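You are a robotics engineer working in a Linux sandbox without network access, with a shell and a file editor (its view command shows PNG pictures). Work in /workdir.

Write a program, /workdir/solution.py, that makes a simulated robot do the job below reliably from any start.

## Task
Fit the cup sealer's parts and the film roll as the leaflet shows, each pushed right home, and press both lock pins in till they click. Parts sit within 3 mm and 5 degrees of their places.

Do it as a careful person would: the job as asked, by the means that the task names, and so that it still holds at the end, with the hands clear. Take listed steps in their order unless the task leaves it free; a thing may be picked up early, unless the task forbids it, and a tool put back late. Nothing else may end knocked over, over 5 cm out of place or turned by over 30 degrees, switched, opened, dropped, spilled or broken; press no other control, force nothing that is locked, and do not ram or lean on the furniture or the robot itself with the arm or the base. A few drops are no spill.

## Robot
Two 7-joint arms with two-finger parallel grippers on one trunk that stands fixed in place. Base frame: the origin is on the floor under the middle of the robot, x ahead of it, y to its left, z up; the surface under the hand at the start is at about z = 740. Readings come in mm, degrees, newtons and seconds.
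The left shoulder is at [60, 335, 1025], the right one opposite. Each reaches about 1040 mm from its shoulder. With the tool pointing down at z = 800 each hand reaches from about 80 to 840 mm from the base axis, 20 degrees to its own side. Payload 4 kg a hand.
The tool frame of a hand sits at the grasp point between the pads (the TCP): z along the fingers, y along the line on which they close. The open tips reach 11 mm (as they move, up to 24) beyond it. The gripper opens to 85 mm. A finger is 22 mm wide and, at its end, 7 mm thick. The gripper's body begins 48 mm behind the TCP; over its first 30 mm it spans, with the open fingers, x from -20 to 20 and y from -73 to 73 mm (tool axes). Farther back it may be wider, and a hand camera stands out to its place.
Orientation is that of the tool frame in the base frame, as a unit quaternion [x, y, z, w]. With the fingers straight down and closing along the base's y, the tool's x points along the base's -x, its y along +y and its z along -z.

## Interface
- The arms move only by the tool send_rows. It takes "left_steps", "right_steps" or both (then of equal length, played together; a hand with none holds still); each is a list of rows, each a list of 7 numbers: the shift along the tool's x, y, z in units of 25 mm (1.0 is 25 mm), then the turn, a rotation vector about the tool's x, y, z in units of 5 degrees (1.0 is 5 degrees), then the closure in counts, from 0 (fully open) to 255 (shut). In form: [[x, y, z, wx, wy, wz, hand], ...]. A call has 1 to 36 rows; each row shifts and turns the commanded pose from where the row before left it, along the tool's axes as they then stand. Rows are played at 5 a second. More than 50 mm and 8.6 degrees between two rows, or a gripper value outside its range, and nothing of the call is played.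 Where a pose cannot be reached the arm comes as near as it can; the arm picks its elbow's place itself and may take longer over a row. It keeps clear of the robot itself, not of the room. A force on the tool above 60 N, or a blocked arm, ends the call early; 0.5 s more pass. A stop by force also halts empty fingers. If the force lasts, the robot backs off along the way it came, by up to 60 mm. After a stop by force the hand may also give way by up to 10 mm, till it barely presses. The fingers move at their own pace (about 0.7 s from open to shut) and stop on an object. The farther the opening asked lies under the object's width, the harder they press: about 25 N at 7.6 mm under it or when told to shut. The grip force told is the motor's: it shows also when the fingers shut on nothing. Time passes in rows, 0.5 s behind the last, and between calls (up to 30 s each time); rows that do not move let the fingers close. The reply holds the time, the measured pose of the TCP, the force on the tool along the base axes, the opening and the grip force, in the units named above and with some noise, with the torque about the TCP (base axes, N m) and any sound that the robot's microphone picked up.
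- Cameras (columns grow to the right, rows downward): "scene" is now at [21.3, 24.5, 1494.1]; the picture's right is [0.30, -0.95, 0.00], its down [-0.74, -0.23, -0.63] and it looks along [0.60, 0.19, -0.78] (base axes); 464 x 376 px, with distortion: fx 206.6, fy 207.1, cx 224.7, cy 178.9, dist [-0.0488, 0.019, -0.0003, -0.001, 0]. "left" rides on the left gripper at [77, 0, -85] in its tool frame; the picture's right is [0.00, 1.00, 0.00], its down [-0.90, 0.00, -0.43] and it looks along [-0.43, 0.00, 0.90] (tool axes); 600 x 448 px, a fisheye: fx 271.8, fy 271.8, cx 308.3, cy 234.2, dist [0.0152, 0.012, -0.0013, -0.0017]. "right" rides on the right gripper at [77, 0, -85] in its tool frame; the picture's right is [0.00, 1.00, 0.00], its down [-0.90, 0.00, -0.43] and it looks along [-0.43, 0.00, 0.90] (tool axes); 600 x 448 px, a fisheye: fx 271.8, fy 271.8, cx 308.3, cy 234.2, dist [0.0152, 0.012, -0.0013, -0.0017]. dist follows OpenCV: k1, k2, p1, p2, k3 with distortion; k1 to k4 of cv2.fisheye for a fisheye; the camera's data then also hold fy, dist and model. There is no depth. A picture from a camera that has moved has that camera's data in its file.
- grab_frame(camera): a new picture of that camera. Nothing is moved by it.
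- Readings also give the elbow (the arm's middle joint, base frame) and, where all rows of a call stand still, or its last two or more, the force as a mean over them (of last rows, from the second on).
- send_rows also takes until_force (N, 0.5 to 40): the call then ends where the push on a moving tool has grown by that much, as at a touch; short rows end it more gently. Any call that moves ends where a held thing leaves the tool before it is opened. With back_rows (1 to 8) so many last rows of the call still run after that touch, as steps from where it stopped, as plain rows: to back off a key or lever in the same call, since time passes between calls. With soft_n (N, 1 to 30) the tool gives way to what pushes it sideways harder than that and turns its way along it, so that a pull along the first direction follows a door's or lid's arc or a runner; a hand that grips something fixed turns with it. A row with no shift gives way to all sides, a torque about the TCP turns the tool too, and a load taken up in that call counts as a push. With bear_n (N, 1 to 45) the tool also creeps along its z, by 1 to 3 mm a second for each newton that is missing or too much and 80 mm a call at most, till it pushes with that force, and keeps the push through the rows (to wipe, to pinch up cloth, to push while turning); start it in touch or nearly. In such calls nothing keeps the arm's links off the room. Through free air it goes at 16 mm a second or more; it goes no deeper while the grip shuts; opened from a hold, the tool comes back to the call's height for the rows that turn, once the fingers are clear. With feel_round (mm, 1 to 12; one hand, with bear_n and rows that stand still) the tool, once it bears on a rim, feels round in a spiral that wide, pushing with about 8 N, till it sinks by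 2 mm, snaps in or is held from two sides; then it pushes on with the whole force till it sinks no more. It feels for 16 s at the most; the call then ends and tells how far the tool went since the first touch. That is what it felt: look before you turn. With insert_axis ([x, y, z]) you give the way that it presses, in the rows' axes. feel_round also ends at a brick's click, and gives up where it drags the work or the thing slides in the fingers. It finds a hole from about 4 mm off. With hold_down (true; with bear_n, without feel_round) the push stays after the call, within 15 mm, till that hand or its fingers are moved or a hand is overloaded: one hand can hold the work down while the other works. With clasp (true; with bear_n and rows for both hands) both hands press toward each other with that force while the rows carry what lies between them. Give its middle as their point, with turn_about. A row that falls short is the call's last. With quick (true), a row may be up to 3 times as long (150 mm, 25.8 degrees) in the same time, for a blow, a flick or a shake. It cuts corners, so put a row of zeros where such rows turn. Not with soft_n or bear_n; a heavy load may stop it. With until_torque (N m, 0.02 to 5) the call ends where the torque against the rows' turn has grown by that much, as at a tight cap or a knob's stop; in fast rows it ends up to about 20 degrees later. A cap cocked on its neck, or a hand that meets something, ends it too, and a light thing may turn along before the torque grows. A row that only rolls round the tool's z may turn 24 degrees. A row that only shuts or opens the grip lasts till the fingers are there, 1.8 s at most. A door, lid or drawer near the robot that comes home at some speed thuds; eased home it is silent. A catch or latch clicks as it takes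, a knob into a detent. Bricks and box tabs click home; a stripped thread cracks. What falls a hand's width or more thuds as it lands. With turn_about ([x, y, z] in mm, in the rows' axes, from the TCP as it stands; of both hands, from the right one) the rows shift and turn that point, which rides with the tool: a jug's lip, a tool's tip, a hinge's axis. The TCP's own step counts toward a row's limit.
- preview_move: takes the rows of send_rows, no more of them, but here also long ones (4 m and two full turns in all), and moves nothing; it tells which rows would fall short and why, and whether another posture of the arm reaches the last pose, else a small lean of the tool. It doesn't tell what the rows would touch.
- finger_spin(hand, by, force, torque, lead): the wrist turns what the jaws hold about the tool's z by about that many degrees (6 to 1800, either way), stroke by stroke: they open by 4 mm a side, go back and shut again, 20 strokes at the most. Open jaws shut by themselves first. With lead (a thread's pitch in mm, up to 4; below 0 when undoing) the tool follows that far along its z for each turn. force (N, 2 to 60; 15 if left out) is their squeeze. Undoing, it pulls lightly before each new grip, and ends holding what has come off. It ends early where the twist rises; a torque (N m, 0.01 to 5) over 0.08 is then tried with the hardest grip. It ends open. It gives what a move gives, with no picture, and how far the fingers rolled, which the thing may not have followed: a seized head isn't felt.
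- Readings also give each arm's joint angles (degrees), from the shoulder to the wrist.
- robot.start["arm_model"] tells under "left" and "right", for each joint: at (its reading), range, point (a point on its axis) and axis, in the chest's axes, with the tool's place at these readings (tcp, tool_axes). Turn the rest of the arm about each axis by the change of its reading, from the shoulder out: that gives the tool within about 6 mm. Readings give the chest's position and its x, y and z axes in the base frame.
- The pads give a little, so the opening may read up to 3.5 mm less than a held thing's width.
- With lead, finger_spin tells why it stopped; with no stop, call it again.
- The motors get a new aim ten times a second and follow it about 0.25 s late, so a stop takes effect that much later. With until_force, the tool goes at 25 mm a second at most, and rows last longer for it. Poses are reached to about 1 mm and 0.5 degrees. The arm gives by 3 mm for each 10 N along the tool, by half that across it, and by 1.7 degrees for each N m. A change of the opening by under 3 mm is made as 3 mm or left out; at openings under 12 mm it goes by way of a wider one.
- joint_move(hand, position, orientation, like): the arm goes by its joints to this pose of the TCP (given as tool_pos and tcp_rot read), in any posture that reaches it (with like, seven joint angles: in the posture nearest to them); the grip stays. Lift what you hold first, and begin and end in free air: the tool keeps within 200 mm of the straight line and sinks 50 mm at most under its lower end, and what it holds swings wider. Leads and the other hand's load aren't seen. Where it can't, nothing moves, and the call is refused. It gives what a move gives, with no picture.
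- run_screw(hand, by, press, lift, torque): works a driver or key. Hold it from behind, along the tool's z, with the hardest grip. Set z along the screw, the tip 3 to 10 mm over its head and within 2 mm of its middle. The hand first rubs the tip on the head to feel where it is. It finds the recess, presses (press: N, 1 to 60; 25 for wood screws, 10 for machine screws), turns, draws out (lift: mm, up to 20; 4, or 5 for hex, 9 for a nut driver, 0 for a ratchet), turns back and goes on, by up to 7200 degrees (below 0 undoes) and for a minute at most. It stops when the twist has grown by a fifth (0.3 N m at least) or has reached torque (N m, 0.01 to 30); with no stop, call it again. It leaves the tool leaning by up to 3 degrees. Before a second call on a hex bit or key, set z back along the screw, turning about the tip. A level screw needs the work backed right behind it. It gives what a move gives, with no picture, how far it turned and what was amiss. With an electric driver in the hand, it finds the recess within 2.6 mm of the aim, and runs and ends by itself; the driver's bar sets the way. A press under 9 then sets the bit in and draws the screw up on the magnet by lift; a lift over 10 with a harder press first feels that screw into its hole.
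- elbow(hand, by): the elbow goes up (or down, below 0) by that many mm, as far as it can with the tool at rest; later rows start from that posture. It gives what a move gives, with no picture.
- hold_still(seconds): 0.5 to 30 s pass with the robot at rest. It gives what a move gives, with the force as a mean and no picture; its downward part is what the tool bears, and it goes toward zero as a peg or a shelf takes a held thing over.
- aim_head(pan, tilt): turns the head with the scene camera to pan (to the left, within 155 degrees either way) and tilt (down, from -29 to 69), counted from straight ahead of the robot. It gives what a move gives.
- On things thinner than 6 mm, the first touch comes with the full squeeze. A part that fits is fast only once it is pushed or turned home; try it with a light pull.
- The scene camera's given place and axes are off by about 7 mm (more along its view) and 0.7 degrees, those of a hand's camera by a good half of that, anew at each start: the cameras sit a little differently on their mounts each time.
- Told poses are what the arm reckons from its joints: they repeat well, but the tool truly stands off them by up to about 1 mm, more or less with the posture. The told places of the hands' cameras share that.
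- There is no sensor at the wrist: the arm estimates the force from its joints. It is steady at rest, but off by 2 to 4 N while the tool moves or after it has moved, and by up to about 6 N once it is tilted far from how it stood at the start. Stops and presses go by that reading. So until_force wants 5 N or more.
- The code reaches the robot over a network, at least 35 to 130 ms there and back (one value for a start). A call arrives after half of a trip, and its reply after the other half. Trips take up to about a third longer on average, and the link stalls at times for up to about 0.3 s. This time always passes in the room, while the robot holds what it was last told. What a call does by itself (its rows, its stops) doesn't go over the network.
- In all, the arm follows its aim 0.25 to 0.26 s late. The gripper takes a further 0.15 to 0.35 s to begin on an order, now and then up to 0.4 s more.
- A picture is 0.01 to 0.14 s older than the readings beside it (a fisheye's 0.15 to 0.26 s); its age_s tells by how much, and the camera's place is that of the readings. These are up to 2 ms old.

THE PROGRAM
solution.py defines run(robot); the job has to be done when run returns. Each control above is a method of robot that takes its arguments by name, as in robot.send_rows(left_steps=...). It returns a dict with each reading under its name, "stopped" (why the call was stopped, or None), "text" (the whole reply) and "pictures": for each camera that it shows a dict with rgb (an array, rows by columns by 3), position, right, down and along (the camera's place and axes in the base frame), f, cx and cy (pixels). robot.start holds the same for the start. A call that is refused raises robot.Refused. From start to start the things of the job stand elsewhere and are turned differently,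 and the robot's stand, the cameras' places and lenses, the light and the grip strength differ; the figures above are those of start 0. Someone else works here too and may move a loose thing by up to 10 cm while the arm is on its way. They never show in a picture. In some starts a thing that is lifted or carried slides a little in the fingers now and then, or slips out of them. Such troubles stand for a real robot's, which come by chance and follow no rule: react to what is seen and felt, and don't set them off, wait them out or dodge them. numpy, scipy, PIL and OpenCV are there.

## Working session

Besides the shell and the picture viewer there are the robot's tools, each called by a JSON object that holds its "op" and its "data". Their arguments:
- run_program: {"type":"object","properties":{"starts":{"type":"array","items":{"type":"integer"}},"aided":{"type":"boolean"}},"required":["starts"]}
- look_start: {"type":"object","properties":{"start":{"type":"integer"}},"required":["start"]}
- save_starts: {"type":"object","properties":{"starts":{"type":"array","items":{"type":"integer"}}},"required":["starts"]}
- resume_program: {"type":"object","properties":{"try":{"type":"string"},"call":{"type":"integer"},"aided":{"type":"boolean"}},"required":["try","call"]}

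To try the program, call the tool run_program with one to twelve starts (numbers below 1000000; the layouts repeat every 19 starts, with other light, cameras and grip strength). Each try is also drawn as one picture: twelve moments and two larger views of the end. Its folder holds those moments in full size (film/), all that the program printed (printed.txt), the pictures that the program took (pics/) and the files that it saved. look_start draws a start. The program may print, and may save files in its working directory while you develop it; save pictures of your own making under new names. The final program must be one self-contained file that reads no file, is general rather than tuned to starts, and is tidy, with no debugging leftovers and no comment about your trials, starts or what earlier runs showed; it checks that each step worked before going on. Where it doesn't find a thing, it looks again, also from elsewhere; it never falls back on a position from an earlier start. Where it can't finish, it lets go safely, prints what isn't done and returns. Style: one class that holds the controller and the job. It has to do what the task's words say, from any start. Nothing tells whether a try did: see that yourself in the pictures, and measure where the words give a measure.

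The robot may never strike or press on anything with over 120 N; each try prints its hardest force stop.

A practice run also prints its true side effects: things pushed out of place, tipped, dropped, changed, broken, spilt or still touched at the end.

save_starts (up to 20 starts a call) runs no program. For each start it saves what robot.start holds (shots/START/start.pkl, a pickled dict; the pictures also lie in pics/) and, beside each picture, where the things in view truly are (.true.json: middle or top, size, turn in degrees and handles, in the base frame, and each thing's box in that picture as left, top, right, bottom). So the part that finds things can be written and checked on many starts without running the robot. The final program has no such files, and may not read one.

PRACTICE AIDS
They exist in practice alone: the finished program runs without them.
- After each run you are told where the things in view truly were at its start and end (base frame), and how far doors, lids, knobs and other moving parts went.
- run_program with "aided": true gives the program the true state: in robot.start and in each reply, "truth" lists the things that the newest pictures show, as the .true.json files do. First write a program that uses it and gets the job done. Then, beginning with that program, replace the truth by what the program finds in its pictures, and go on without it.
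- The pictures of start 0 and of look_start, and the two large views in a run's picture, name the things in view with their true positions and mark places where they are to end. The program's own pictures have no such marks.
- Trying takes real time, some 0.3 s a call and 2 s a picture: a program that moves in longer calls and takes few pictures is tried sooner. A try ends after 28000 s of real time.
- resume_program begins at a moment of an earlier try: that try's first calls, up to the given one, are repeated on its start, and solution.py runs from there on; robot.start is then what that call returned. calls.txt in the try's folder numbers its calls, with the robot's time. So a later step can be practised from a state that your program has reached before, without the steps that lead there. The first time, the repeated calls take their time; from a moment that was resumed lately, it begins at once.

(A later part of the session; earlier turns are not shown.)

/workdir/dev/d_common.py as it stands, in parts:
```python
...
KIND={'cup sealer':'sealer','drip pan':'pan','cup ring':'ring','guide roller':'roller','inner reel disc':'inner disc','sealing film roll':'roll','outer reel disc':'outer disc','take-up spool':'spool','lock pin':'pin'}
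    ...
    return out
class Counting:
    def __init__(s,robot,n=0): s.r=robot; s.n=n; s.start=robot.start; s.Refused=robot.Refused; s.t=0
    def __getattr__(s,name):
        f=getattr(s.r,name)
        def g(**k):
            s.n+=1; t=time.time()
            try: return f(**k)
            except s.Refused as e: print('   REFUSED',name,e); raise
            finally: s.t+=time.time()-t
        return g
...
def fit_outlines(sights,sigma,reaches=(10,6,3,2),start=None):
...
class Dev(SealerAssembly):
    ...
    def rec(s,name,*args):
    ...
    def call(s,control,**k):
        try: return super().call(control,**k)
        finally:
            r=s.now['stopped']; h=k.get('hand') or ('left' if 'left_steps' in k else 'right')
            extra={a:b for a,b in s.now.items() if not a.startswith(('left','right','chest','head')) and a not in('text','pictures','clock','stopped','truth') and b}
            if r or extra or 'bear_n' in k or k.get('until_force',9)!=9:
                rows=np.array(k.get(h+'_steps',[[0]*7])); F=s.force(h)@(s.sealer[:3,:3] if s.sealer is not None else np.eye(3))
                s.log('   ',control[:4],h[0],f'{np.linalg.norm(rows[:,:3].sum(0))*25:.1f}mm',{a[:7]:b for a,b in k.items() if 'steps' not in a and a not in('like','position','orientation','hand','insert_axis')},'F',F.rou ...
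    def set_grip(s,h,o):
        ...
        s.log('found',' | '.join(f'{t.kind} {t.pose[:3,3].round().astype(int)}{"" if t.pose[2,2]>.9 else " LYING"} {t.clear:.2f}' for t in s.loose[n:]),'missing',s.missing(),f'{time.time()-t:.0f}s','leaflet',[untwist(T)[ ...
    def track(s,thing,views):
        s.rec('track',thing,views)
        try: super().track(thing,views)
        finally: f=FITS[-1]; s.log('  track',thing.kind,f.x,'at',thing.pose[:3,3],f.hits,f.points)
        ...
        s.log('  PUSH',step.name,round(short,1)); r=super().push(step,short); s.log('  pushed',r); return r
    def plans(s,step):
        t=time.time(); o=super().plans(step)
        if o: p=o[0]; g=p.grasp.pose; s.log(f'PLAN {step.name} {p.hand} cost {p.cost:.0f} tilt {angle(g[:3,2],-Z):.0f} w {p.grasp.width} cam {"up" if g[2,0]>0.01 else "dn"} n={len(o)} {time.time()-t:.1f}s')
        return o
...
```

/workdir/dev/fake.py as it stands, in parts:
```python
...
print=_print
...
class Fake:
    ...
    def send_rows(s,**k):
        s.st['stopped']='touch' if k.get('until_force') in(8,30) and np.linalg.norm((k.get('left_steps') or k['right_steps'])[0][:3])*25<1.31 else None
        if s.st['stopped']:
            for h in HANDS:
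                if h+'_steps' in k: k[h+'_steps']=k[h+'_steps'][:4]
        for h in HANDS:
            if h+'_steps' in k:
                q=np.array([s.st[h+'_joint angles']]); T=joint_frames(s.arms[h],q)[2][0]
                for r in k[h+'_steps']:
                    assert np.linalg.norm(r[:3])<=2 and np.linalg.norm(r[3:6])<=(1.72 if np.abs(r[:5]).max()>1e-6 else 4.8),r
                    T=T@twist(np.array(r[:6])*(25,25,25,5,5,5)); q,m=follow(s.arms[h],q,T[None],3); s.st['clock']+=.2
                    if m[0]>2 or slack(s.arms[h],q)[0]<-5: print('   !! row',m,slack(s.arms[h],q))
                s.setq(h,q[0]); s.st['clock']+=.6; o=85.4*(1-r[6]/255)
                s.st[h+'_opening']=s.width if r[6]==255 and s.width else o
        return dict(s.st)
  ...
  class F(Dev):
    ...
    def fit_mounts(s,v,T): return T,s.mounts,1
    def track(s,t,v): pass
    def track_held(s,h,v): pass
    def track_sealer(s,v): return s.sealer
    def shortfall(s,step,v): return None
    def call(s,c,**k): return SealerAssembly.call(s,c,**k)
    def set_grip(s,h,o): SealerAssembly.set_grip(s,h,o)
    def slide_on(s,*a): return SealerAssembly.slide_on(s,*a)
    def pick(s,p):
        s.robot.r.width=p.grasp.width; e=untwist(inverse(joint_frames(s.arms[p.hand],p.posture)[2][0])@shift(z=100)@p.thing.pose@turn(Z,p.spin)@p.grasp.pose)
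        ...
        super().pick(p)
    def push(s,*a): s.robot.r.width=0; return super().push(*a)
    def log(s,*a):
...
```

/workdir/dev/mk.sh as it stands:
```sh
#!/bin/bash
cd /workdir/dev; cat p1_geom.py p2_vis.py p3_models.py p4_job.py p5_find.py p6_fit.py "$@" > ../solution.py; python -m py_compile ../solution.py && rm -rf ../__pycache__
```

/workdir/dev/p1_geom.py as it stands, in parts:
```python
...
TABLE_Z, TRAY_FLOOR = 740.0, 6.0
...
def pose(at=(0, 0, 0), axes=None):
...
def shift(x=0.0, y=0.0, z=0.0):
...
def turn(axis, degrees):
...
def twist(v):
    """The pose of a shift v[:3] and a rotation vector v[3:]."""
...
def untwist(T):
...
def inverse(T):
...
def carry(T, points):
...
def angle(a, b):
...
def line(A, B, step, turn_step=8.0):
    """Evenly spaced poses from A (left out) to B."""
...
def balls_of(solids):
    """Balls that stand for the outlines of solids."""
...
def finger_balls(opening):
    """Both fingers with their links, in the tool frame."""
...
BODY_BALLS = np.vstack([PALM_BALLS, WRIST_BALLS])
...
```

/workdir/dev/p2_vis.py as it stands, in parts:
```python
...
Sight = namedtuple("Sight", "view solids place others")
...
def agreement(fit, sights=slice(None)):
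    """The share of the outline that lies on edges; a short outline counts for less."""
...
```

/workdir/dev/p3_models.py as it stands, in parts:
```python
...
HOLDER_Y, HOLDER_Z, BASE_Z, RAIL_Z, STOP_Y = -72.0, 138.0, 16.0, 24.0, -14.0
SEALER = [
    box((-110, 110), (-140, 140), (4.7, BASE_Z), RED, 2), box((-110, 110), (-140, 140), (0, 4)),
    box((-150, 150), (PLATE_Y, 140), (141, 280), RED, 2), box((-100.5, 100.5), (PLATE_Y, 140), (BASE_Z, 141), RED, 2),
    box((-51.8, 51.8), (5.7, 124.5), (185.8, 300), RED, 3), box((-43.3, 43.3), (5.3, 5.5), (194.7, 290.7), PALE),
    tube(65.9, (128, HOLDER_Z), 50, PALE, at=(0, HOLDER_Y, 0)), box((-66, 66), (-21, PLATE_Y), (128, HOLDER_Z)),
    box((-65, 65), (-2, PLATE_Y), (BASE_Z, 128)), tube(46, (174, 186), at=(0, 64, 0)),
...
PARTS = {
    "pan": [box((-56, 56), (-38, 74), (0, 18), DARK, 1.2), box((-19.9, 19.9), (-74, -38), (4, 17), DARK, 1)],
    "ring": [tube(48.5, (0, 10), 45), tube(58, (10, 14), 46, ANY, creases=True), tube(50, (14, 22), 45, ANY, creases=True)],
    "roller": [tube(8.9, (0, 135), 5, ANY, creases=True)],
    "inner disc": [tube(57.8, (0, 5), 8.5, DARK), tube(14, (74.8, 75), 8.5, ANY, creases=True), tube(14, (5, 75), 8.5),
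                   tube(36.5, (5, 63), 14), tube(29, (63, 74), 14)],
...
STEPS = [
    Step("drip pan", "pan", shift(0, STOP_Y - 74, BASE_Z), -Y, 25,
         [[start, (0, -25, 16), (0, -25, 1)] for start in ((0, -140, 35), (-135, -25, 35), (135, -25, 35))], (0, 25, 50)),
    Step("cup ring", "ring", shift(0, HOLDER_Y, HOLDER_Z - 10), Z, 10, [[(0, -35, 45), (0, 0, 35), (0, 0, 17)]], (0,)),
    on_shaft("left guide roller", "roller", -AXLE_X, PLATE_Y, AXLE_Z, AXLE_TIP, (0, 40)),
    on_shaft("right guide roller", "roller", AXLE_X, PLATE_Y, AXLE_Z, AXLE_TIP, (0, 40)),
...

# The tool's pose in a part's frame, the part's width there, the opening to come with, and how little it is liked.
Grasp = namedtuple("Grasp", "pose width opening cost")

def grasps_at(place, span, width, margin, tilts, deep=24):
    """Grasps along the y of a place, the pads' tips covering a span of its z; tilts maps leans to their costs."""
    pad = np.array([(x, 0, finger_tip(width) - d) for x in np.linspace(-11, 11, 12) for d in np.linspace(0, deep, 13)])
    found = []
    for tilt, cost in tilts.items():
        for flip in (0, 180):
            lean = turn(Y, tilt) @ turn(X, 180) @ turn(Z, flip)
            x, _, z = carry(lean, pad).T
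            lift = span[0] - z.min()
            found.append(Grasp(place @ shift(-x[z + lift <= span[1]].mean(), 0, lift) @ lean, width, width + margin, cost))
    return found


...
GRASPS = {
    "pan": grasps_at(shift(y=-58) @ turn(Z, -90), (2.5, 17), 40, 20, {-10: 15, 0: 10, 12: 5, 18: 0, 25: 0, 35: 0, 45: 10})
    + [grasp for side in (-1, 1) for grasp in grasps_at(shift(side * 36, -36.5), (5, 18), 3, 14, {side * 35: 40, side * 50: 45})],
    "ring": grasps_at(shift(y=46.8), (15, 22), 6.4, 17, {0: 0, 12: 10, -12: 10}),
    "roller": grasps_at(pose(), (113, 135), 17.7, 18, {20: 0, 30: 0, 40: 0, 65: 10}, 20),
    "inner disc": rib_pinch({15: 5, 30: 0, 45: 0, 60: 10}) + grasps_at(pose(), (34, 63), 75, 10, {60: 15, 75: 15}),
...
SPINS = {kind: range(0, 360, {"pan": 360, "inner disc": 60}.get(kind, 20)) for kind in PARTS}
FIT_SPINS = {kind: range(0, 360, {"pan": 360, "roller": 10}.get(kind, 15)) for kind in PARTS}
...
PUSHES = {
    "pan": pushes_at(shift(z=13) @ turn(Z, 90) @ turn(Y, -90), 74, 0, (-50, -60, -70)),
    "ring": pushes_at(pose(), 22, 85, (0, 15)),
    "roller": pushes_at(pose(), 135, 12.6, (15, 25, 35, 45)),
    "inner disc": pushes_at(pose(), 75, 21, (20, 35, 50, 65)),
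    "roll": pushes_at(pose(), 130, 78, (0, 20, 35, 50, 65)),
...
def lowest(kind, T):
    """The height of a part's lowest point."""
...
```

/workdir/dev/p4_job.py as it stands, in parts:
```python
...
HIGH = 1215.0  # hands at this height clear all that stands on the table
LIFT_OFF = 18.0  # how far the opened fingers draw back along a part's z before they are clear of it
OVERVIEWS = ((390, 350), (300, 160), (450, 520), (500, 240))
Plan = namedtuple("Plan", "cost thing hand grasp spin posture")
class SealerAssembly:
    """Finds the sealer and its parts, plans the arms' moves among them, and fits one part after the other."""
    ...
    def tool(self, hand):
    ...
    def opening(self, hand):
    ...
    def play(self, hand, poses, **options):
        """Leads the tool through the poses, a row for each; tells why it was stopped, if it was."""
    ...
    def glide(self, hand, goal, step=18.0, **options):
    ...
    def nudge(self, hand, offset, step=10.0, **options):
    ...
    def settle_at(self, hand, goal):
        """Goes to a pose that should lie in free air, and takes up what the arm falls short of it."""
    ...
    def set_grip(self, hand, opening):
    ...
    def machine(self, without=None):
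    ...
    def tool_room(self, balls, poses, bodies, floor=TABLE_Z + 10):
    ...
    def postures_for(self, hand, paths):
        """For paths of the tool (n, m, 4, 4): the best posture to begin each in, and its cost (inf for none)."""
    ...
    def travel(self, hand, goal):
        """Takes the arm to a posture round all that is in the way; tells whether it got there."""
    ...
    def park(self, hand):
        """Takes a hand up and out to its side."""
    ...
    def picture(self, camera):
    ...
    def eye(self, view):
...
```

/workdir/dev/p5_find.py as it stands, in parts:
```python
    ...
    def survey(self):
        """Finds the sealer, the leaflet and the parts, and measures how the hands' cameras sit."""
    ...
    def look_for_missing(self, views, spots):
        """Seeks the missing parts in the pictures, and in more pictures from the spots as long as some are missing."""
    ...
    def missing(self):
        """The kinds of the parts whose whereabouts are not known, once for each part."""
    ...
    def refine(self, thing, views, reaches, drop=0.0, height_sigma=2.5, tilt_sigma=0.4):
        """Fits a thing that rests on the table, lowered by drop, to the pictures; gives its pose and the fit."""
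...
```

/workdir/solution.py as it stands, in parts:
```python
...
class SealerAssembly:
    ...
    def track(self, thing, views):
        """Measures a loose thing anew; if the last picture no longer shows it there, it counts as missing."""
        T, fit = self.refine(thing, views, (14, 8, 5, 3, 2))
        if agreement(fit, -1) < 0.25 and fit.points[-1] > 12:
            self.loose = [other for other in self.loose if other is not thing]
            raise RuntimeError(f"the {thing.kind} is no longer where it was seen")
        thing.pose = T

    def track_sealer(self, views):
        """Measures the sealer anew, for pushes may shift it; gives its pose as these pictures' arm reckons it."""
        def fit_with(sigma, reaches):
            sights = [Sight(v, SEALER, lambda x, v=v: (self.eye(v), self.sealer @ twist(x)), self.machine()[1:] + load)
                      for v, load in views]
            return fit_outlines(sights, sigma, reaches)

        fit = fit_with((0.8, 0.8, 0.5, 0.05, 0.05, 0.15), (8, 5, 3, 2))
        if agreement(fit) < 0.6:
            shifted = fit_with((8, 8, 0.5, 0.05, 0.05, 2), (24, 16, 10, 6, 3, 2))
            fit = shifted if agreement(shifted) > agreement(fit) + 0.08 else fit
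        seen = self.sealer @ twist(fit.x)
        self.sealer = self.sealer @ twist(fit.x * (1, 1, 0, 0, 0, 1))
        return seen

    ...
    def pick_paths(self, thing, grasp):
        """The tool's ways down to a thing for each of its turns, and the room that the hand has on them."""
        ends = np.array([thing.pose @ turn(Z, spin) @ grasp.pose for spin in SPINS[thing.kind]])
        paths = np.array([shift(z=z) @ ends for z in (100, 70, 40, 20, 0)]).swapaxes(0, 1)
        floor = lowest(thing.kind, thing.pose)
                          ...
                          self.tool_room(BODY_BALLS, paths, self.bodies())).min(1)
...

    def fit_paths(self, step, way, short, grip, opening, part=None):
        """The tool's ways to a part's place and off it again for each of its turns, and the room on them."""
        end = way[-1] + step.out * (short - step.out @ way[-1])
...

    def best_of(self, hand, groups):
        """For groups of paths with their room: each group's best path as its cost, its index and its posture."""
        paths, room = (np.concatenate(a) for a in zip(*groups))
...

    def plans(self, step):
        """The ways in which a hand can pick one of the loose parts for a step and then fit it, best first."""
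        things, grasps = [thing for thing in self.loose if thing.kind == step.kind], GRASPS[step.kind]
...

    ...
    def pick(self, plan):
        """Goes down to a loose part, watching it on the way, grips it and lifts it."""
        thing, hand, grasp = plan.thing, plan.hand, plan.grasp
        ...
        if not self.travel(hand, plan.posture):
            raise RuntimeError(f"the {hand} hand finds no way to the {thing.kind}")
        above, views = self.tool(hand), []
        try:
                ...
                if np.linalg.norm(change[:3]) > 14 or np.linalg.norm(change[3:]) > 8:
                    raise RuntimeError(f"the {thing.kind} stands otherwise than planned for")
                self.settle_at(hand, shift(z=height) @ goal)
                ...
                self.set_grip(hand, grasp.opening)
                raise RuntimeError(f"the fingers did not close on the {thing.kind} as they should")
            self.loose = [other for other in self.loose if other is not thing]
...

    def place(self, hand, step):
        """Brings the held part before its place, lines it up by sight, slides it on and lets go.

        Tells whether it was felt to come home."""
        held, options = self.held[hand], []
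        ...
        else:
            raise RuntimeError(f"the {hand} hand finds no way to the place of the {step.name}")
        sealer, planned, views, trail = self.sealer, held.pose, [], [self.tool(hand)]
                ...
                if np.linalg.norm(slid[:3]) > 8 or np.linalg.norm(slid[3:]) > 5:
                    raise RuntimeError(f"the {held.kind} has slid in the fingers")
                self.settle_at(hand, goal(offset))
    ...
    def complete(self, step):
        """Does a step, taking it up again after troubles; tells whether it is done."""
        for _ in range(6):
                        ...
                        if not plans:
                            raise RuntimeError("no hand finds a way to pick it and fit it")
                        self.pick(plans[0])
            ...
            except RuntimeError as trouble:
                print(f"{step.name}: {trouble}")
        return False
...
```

```bash
cd /workdir/dev; cat > p6_fit.py <<'EOF'

    # ---- keeping track of things

    def track(self, thing, views, before):
        """Measures a loose thing anew and gives how clearly the last picture shows it.

        If that is much less clearly than before, the thing counts as missing."""
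        floor = lowest(thing.kind, thing.pose)
        tries = [(self.refine(thing, views, (14, 8, 5, 3, 2), floor - level, 0.5, 0.2), 0.015 * abs(floor - level))
                 for level in (TABLE_Z, TABLE_Z + TRAY_FLOOR)] + [(self.refine(thing, views, (14, 8, 5, 3, 2), 0, 2, 2), 0.15)]
        T, fit = max(tries, key=lambda one: agreement(one[0][1]) - one[1])[0]
        if agreement(fit, -1) < max(0.28, 0.5 * before) and fit.points[-1] > 12:
            self.forget(thing)
            raise RuntimeError(f"the {thing.kind} is no longer where it was seen")
        thing.pose = T
        return agreement(fit, -1)

    def forget(self, thing):
        self.loose = [other for other in self.loose if other is not thing]

    def track_sealer(self, views):
        """Measures the sealer anew, for pushes may shift it; gives its pose as these pictures' arm reckons it."""
        def fit_with(sigma, reaches):
            sights = [Sight(v, SEALER, lambda x, v=v: (self.eye(v), self.sealer @ twist(x)), self.machine()[1:] + load)
                      for v, load in views]
            return fit_outlines(sights, sigma, reaches)

        fit = fit_with((0.6, 0.6, 0.4, 0.05, 0.05, 0.12), (6, 4, 3, 2))
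        if agreement(fit) < 0.5:
            shifted = fit_with((8, 8, 0.4, 0.05, 0.05, 2), (24, 16, 10, 6, 3, 2))
            fit = shifted if agreement(shifted) > agreement(fit) + 0.22 else fit
        seen = self.sealer @ twist(fit.x)
        self.sealer = self.sealer @ twist(fit.x * (1, 1, 0, 0, 0, 1))
        return seen

    def track_held(self, hand, view):
        return False

    # ---- planning a step

    def pick_paths(self, thing, grasp):
        """The tool's ways down to a thing for each of its turns, and the room that the hand has on them."""
        ends = np.array([thing.pose @ turn(Z, spin) @ grasp.pose for spin in SPINS[thing.kind]])
        paths = np.array([shift(z=z) @ ends for z in (100, 70, 40, 20, 0)]).swapaxes(0, 1)
        floor = lowest(thing.kind, thing.pose)
        room = np.minimum(self.tool_room(finger_balls(grasp.opening), paths, self.bodies(thing), floor - 12),
                          self.tool_room(BODY_BALLS, paths, self.bodies())).min(1)
        return paths, np.where(self.tool_room(finger_balls(grasp.width), ends, [], floor) > 0, room, -1)

    def fit_paths(self, step, way, short, grip, opening, part=None):
        """The tool's ways to a part's place and off it again for each of its turns, and the room on them."""
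        end = way[-1] + step.out * (short - step.out @ way[-1])
        corners = [pose(offset) for offset in (*way, end, end + LIFT_OFF * step.home[:3, 2])]
        places = self.sealer @ np.array(corners[:1] + [T for A, B in zip(corners, corners[1:]) for T in line(A, B, 30)]) @ step.home
        paths = np.array([places @ turn(Z, spin) @ grip for spin in FIT_SPINS[step.kind]])
        bodies = self.bodies(part)
        beside = bodies[:-len(self.machine(part))]
        room = np.full(len(paths), self.tool_room(balls_of(PARTS[step.kind]), places, beside, 0).min())
        for k in range(len(places) - 1, -1, -1):
            left = room > 5
            room[left] = np.min([room[left], self.tool_room(BODY_BALLS, paths[left, k], bodies),
                                 self.tool_room(finger_balls(opening), paths[left, k], bodies) + 3], 0)
        return paths, room

    def best_of(self, hand, groups):
        """For groups of paths with their room: each group's best path as its cost, its index and its posture."""
        paths, room = (np.concatenate(a) for a in zip(*groups))
        free = room > 5
        q, cost = np.zeros((len(paths), 7)), np.full(len(paths), np.inf)
        q[free], cost[free] = self.postures_for(hand, paths[free])
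        cost = (cost + 3 * np.maximum(16 - room, 0)).reshape(len(groups), -1)
        return [(c.min(), c.argmin(), qs[c.argmin()]) for c, qs in zip(cost, q.reshape(len(groups), -1, 7))]

    def plans(self, step):
        """The ways in which a hand can pick one of the loose parts for a step and then fit it, best first."""
        things, grasps = [thing for thing in self.loose if thing.kind == step.kind], GRASPS[step.kind]
        picks, found = [], []
        for thing in things:
            paths = [self.pick_paths(thing, grasp) for grasp in grasps]
            picks += [(i, Plan(grasps[i].cost + cost, thing, hand, grasps[i], SPINS[step.kind][k], q))
                      for hand in HANDS for i, (cost, k, q) in enumerate(self.best_of(hand, paths)) if np.isfinite(cost)]
        for way, short, extra in approaches(step):
            paths = {i: self.fit_paths(step, way, short, grasps[i].pose, slack_grip(grasps[i]), things[0] if len(things) == 1 else None)
                     for i in {i for i, _ in picks}}
            for hand in {plan.hand for _, plan in picks}:
                tried = sorted({i for i, plan in picks if plan.hand == hand})
                costs = {i: best[0] + extra for i, best in zip(tried, self.best_of(hand, [paths[i] for i in tried]))}
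                found += [plan._replace(cost=plan.cost + costs[i]) for i, plan in picks
                          if plan.hand == hand and np.isfinite(costs[i])]
            if found and min(plan.cost for plan in found) < 90:
                break
        return sorted(found, key=lambda plan: plan.cost)

    # ---- handling a part

    def pick(self, plan):
        """Goes down to a loose part, watching it on the way, grips it and lifts it."""
        thing, hand, grasp = plan.thing, plan.hand, plan.grasp
        self.park(HANDS[hand == "left"])
        self.set_grip(hand, grasp.opening)
        if not self.travel(hand, plan.posture):
            raise RuntimeError(f"the {hand} hand finds no way to the {thing.kind}")
        above, views, clear = self.tool(hand), [], 0
        try:
            for height in (45, 14, 0):
                views.append(self.picture(hand))
                clear = self.track(thing, views[-2:], clear)
                goal = thing.pose @ turn(Z, plan.spin) @ grasp.pose
                change = untwist(inverse(above) @ shift(z=100) @ goal)
                if np.linalg.norm(change[:3]) > 14 or np.linalg.norm(change[3:]) > 8:
                    raise RuntimeError(f"the {thing.kind} stands otherwise than planned for")
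                self.settle_at(hand, shift(z=height) @ goal)
            self.set_grip(hand, 0)
            self.forget(thing)
            if not max(grasp.width - 4, 0.5 * grasp.width) < self.opening(hand) < grasp.width + 4:
                self.set_grip(hand, grasp.opening)
                raise RuntimeError(f"the fingers did not close on the {thing.kind} as they should")
            self.held[hand] = SimpleNamespace(kind=thing.kind, width=self.opening(hand), grasp=grasp, pose=inverse(grasp.pose),
                                              origin=thing.pose @ turn(Z, plan.spin), posture=plan.posture)
            self.held[hand].first_view = self.picture(hand)
        finally:
            self.nudge(hand, 40 * Z, 8)
            self.nudge(hand, Z * max(above[2, 3] - self.tool(hand)[2, 3], 0), 15)
        self.track_held(hand, self.picture(hand))

    def let_go(self, hand, away):
        held, self.held[hand] = self.held[hand], None
        self.set_grip(hand, slack_grip(held.grasp))
        self.nudge(hand, LIFT_OFF * away, 5)

    def put_back(self, hand):
        """Sets the held part down where it was taken from."""
        held = self.held[hand]
        if not self.travel(hand, held.posture):
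            raise RuntimeError(f"the {hand} hand finds no way to put the {held.kind} back")
        above, goal = self.tool(hand), held.origin @ inverse(held.pose)
        self.settle_at(hand, shift(z=45) @ goal)
        self.press(hand, goal, Z, -8, 2, 6)
        self.loose.append(SimpleNamespace(kind=held.kind, pose=self.tool(hand) @ held.pose))
        self.let_go(hand, Z)
        self.glide(hand, above, 12)

    def place(self, hand, step):
        """Brings the held part before its place, lines it up by sight, slides it on and lets go.

        Tells whether it was felt to come home."""
        held, options = self.held[hand], []
        for way, short, extra in approaches(step):
            cost, i, q = self.best_of(hand, [self.fit_paths(step, way, short, inverse(held.pose), slack_grip(held.grasp))])[0]
            options.append((cost + extra, way, short, FIT_SPINS[step.kind][i], q))
        for cost, way, short, spin, posture in sorted(options, key=lambda option: option[0]):
            if np.isfinite(cost) and self.travel(hand, posture):
                break
        else:
            raise RuntimeError(f"the {hand} hand finds no way to the place of the {step.name}")
        sealer, views, trail = self.sealer, [], [self.tool(hand)]
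        free = way[:-1] if step.kind == "pan" else way

        def goal(offset):
            return sealer @ pose(offset) @ step.home @ turn(Z, spin) @ inverse(held.pose)

        try:
            for offset in (*free[1:], free[-1]):
                view = self.picture(hand)
                if self.track_held(hand, view):
                    raise RuntimeError(f"the {held.kind} has slid in the fingers")
                views.append((view, [(PARTS[held.kind], self.tool(hand) @ held.pose)]))
                sealer = self.track_sealer(views[-2:])
                self.settle_at(hand, goal(offset))
                trail.append(self.tool(hand))
            home, out = goal((0, 0, 0)), sealer[:3, :3] @ step.out
            if step.kind == "pan":
                self.enter(hand, goal(way[-1] * (1, 1, 0)), Z, RAIL_Z - BASE_Z)
                self.press(hand, goal(way[-1] * (1, 1, 0)), Z, -4, 1, 5)
                self.nudge(hand, 0.7 * Z)
            else:
                self.enter(hand, home, out, step.travel)
            felt = self.slide_home(hand, step, home, out, short)
            left = max(self.short_of(hand, home, out), 0) * (not felt)
            if left > step.travel - 8 and step.kind != "pan":
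                raise RuntimeError(f"the {step.kind} sticks on its way in")
            self.fitted[step.name] = SimpleNamespace(kind=step.kind, pose=pose(left * step.out) @ step.home)
            self.let_go(hand, sealer[:3, :3] @ step.home[:3, 2])
            trail = trail[:1]
            return felt
        finally:
            for T in trail[::-1]:
                self.glide(hand, T, 12)

    def short_of(self, hand, home, out):
        return (self.tool(hand)[:3, 3] - home[:3, 3]) @ out

    def press(self, hand, home, out, short, pace, limit):
        """Moves against the way out till the tool is so far short of home; tells whether a force stopped it first."""
        left = self.short_of(hand, home, out) - short
        return left > 0.5 and bool(self.nudge(hand, -left * out, pace, until_force=limit))

    def enter(self, hand, home, out, rim):
        """Gets the held part past the rim that lies so far short of home, feeling round on it if need be."""
        if all(self.press(hand, home, out, rim - 7, pace, 6) and self.short_of(hand, home, out) > rim - 5 for pace in (1.5, 1)):
            axis = (-out @ self.tool(hand)[:3, :3]).tolist()
            self.play(hand, [self.tool(hand)] * 3, bear_n=7, feel_round=2.5 if self.held[hand].kind == "pin" else 4, insert_axis=axis)
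            stuck = self.short_of(hand, home, out) > rim - 5
            self.nudge(hand, 2.5 * out)
            if stuck:
                raise RuntimeError(f"the {self.held[hand].kind} does not find its way in")

    def slide_home(self, hand, step, home, out, short=0):
        """Drives a part on till it is so far short of its place; with none, tells whether it was felt to stop there."""
        firm = PIN_PUSH if step.kind == "pin" else SLIDE_PUSH
        for pace in (4, 2, 2):
            if not self.press(hand, home, out, max(short, 6), pace, firm):
                break
        if short or self.short_of(hand, home, out) > 9:
            return False
        for _ in range(2):
            stopped = self.press(hand, home, out, -4 - firm / 3, 1.3, firm)
            if not stopped or self.short_of(hand, home, out) < 2.5:
                return stopped and self.short_of(hand, home, out) > -4
        return False

    def push(self, step):
        """Pushes a part home with the finger tips; tells whether it was felt home, or None if no hand gets at it."""
        part, pushes, options = self.fitted[step.name], PUSHES[step.kind], []
        start = step.out * ((part.pose - step.home)[:3, 3] @ step.out + 30)
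        paths = [self.fit_paths(step, [start], 0, push.pose, push.opening, part) for push in pushes]
        for hand in HANDS:
            options += [(cost + push.cost + 30 * (self.tool(hand)[2, 3] > HIGH - 20), hand, push, FIT_SPINS[step.kind][i], q)
                        for push, (cost, i, q) in zip(pushes, self.best_of(hand, paths)) if np.isfinite(cost)]
        for _, hand, push, spin, posture in sorted(options, key=lambda option: option[0])[:3]:
            self.park(HANDS[hand == "left"])
            self.set_grip(hand, push.opening)
            if self.travel(hand, posture):
                break
        else:
            return None
        before, sealer = self.tool(hand), self.track_sealer([(self.picture(hand), [])])
        home, out = sealer @ step.home @ turn(Z, spin) @ push.pose, sealer[:3, :3] @ step.out
        try:
            self.settle_at(hand, pose(sealer[:3, :3] @ start) @ home)
            felt, left = self.slide_home(hand, step, home, out), self.short_of(hand, home, out)
            part.pose = pose(max(left, 0) * (not felt) * step.out) @ step.home
            if left <= -4:
                del self.fitted[step.name]
                raise RuntimeError(f"the {step.kind} is not on the sealer")
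            return felt
        finally:
            self.glide(hand, before, 10)

    # ---- the job

    def seat(self, step, felt):
        """Sees to it that a part is right home; one on a shaft may have followed the fingers as they let go."""
        if felt and (step.kind in ("pan", "ring", "pin")):
            return
        pushed = self.push(step)
        if not (felt if pushed is None else pushed):
            raise RuntimeError("it is not right home")

    def complete(self, step):
        """Does a step, taking it up again after troubles; tells whether it is done."""
        tried, setbacks = [], 0
        for _ in range(8):
            try:
                hand, felt = next((hand for hand in HANDS if self.held[hand]), None), False
                if hand and setbacks > 1:
                    self.put_back(hand)
                    hand = None
                if step.name not in self.fitted:
                    if hand is None:
                        self.look_for_missing([], OVERVIEWS)
                        plans = self.plans(step)
                        if not plans:
                            raise RuntimeError("no hand finds a way to pick it and fit it")
                        plan = min(plans, key=lambda p: p.cost + 15 * tried.count((p.hand, id(p.grasp))))
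                        hand, setbacks = plan.hand, 0
                        tried.append((hand, id(plan.grasp)))
                        self.pick(plan)
                    setbacks += 1
                    felt = self.place(hand, step)
                self.seat(step, felt)
                return True
            except RuntimeError as trouble:
                print(f"{step.name}: {trouble}")
        return False

    def run(self):
        to_do = list(STEPS)
        try:
            self.survey()
            while to_do and self.complete(to_do[0]):
                to_do.pop(0)
            for hand in HANDS:
                if self.held[hand]:
                    self.put_back(hand)
            for hand in HANDS:
                self.park(hand)
        except RuntimeError as trouble:
            print(trouble)
        print("Not done: " + ", ".join(step.name for step in to_do) if to_do else "All parts are fitted.")


def run(robot):
    SealerAssembly(robot).run()
EOF
python - <<'EOF'
def sub(f,a,b,n=1):
    p=open(f).read(); assert p.count(a)>=1,(f,a); open(f,'w').write(p.replace(a,b) if n==0 else p.replace(a,b,n))
sub('p3_models.py','''# The tool's pose in a part's frame''','''
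def approaches(step):
    """A step's ways in, each with how far short the part is let go and how little that is liked."""
    for short in step.shorts:
        for way in np.array(step.ways, float):
            yield way + step.out * max(short - step.out @ way[-1], 0), short, 20 * (short > 0) + short / 5


# The tool's pose in a part's frame''')
sub('p3_models.py','''def grasps_at(''','''def slack_grip(grasp):
    """The opening with which the fingers let go."""
    return (grasp.width + grasp.opening) / 2


def grasps_at(''')
sub('p4_job.py','''OVERVIEWS =''','''SLIDE_PUSH, PIN_PUSH = 8.0, 28.0  # newtons; a sideways push much over the first shifts the sealer
OVERVIEWS =''')
p=open('d_common.py').read()
a=p.index("    def track(s,thing,views):"); b=p.index("    def plans(s,step):")
p=p[:a]+'''    def track(s,thing,views,before):
        s.rec('track',thing,views); was=thing.pose
        try: return super().track(thing,views,before)
        finally: s.log('  track',thing.kind,(thing.pose-was)[:3,3].round(1),'at',thing.pose[:3,3].round(1),*[f'{agreement(f):.2f}' for f in FITS[-3:]],FITS[-1].points,'err',s.err(thing.kind,thing.pose))
    def err(s,kind,T,R=np.eye(3)):
        tr=s.now.get('truth') or []; tr=tr['things'] if isinstance(tr,dict) else tr
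        c=carry(T,MID[kind]); tt=[t for t in tr if KIND.get(t['name'])==kind]
        if not tt: return ''
        t=min(tt,key=lambda t:np.linalg.norm(t['centre']-c)); return f"{((t['centre']-c)@R).round(1)} {t['tilt']-angle(T[:3,2],Z):.0f}"
    def track_sealer(s,views):
        s.rec('track_sealer',views); FITS.clear(); r=super().track_sealer(views); s.log('  sealer',*[f'{f.x[[0,1,2,5]].round(1)} {agreement(f):.2f}/{f.points.sum()}' for f in FITS]); return r
    def track_held(s,h,view):
        s.rec('track_held',h,view); r=super().track_held(h,view); s.log('  held','SLID' if r else '','true-est',s.err(s.held[h].kind,s.tool(h)@s.held[h].pose,s.tool(h)[:3,:3])); return r
    def enter(s,h,home,out,rim):
        s.log('  enter rim',rim,'left %.1f'%s.short_of(h,home,out)); super().enter(h,home,out,rim)
    def slide_home(s,h,step,home,out,short=0):
        r=super().slide_home(h,step,home,out,short); s.log('  slid',step.name,'short',short,'left %.1f'%s.short_of(h,home,out),'felt',r); return r
    def push(s,step):
        s.log('  PUSH',step.name); r=super().push(step); s.log('  pushed',r); return r
    def put_back(s,h):
        s.log('  PUT BACK'); super().put_back(h)
'''+p[b:]
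p=p.replace("class Counting:","MID={'pan':(0,0,9),'ring':(0,0,11),'roller':(0,0,67.5),'inner disc':(0,0,37.5),'roll':(0,0,65),'outer disc':(0,0,21.5),'spool':(0,0,76.5),'pin':(0,0,22.5)}\nclass Counting:")
p=p.replace("'STOP '+str(r)[:150] if r else ''","'STOP '+str(r)[11:80].replace('the force on the tool changed by as much as was asked','')[:50] if r else ''")
p=p.replace("extra={a:b for a,b in s.now.items() if not a.startswith(('left','right','chest','head'))","extra={a:b for a,b in s.now.items() if not a.startswith(('left','right','chest','head','stopped'))")
open('d_common.py','w').write(p)
p=open('fake.py').read()
p=p.replace("def track(s,t,v): pass","def track(s,t,v,b): return 1").replace("    def shortfall(s,step,v): return None\n","").replace("    def slide_on(s,*a): return SealerAssembly.slide_on(s,*a)\n","    def enter(s,*a): return SealerAssembly.enter(s,*a)\n    def slide_home(s,*a): return SealerAssembly.slide_home(s,*a)\n")
p=p.replace("k.get('until_force') in(8,30)","k.get('until_force') in(8,28)").replace("def push(s,*a): s.robot.r.width=0; return super().push(*a)","def push(s,step):\n        s.robot.r.width=0; r=SealerAssembly.push(s,step)\n        if not r: print('    PUSH',step.name,r)\n        return r\n    def seat(s,step,felt): return super().seat(step,felt and len(sys.argv)>0 and not os.environ.get('PUSH'))")
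open('fake.py','w').write(p)
EOF
export OMP_NUM_THREADS=1 OPENBLAS_NUM_THREADS=1; (PUSH=1 python fake.py 3 8 > /tmp/o1 2>&1 &  PUSH=1 python fake.py 6 11 >/tmp/o2 2>&1; wait); cat /tmp/o1 /tmp/o2 | cut -c1-150
```

```text
layout 3
 surveyed 4 8 81.89048933575336
[33 82s] PLAN drip pan left cost 73 tilt 25 w 40 cam up n=6 0.7s
    PUSH drip pan None
drip pan: it is not right home
    PUSH drip pan None
drip pan: it is not right home
    PUSH drip pan None
drip pan: it is not right home
    PUSH drip pan None
drip pan: it is not right home
    PUSH drip pan None
drip pan: it is not right home
    PUSH drip pan None
drip pan: it is not right home
    PUSH drip pan None
drip pan: it is not right home
    PUSH drip pan None
drip pan: it is not right home
[60 129s] FAILED drip pan
Not done: drip pan, cup ring, left guide roller, right guide roller, inner reel disc, film roll, outer reel disc, take-up spool, left lock pin, right 
clock 138.12163220422673 calls 63 pics 15
layout 8
 surveyed 4 8 84.50982862583159
[33 85s] PLAN drip pan right cost 166 tilt 18 w 40 cam up n=2 1.0s
    PUSH drip pan None
drip pan: it is not right home
    PUSH drip pan None
drip pan: it is not right home
    PUSH drip pan None
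drip pan: it is not right home
    PUSH drip pan None
drip pan: it is not right home
    PUSH drip pan None
drip pan: it is not right home
    PUSH drip pan None
drip pan: it is not right home
    PUSH drip pan None
drip pan: it is not right home
    PUSH drip pan None
drip pan: it is not right home
[67 159s] FAILED drip pan
Not done: drip pan, cup ring, left guide roller, right guide roller, inner reel disc, film roll, outer reel disc, take-up spool, left lock pin, right 
clock 165.3232799488935 calls 69 pics 15
layout 6
 surveyed 4 8 89.16760423907935
[36 89s] PLAN drip pan left cost 75 tilt 25 w 40 cam up n=10 0.5s
    PUSH drip pan None
drip pan: it is not right home
    PUSH drip pan None
drip pan: it is not right home
    PUSH drip pan None
drip pan: it is not right home
    PUSH drip pan None
drip pan: it is not right home
    PUSH drip pan None
drip pan: it is not right home
    PUSH drip pan None
drip pan: it is not right home
    PUSH drip pan None
drip pan: it is not right home
    PUSH drip pan None
drip pan: it is not right home
[62 134s] FAILED drip pan
Not done: drip pan, cup ring, left guide roller, right guide roller, inner reel disc, film roll, outer reel disc, take-up spool, left lock pin, right 
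clock 140.81836094594735 calls 65 pics 15
layout 11
 surveyed 4 8 97.20357825869364
[36 97s] PLAN drip pan right cost 89 tilt 18 w 40 cam up n=1 0.6s
    PUSH drip pan None
drip pan: it is not right home
    PUSH drip pan None
drip pan: it is not right home
    PUSH drip pan None
drip pan: it is not right home
    PUSH drip pan None
drip pan: it is not right home
    PUSH drip pan None
drip pan: it is not right home
    PUSH drip pan None
drip pan: it is not right home
    PUSH drip pan None
drip pan: it is not right home
    PUSH drip pan None
drip pan: it is not right home
[67 157s] FAILED drip pan
Not done: drip pan, cup ring, left guide roller, right guide roller, inner reel disc, film roll, outer reel disc, take-up spool, left lock pin, right 
clock 163.12715782401938 calls 69 pics 15
```

```bash
cd /workdir; ls dev; wc -l dev/p*.py
```

```text
S1.pkl
ba.py
ba1.pkl
base.py
d1.py
d2.py
d_common.py
diag.py
diag2.py
dv.py
e1.py
e2.py
e3.py
fake.py
feas.py
kin0.py
log.txt
m1.py
m2.py
m3.py
m4.py
m5.py
mk.sh
mont.py
off.py
p1_geom.py
p2_vis.py
p3_models.py
p4_job.py
p4_old.py
p5_find.py
p6_fit.py
p6_old.py
rect.py
t_det.py
tr.py
tri.py
   291 dev/p1_geom.py
   306 dev/p2_vis.py
   165 dev/p3_models.py
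   272 dev/p4_job.py
   457 dev/p4_old.py
   121 dev/p5_find.py
   304 dev/p6_fit.py
   285 dev/p6_old.py
  2201 total
```

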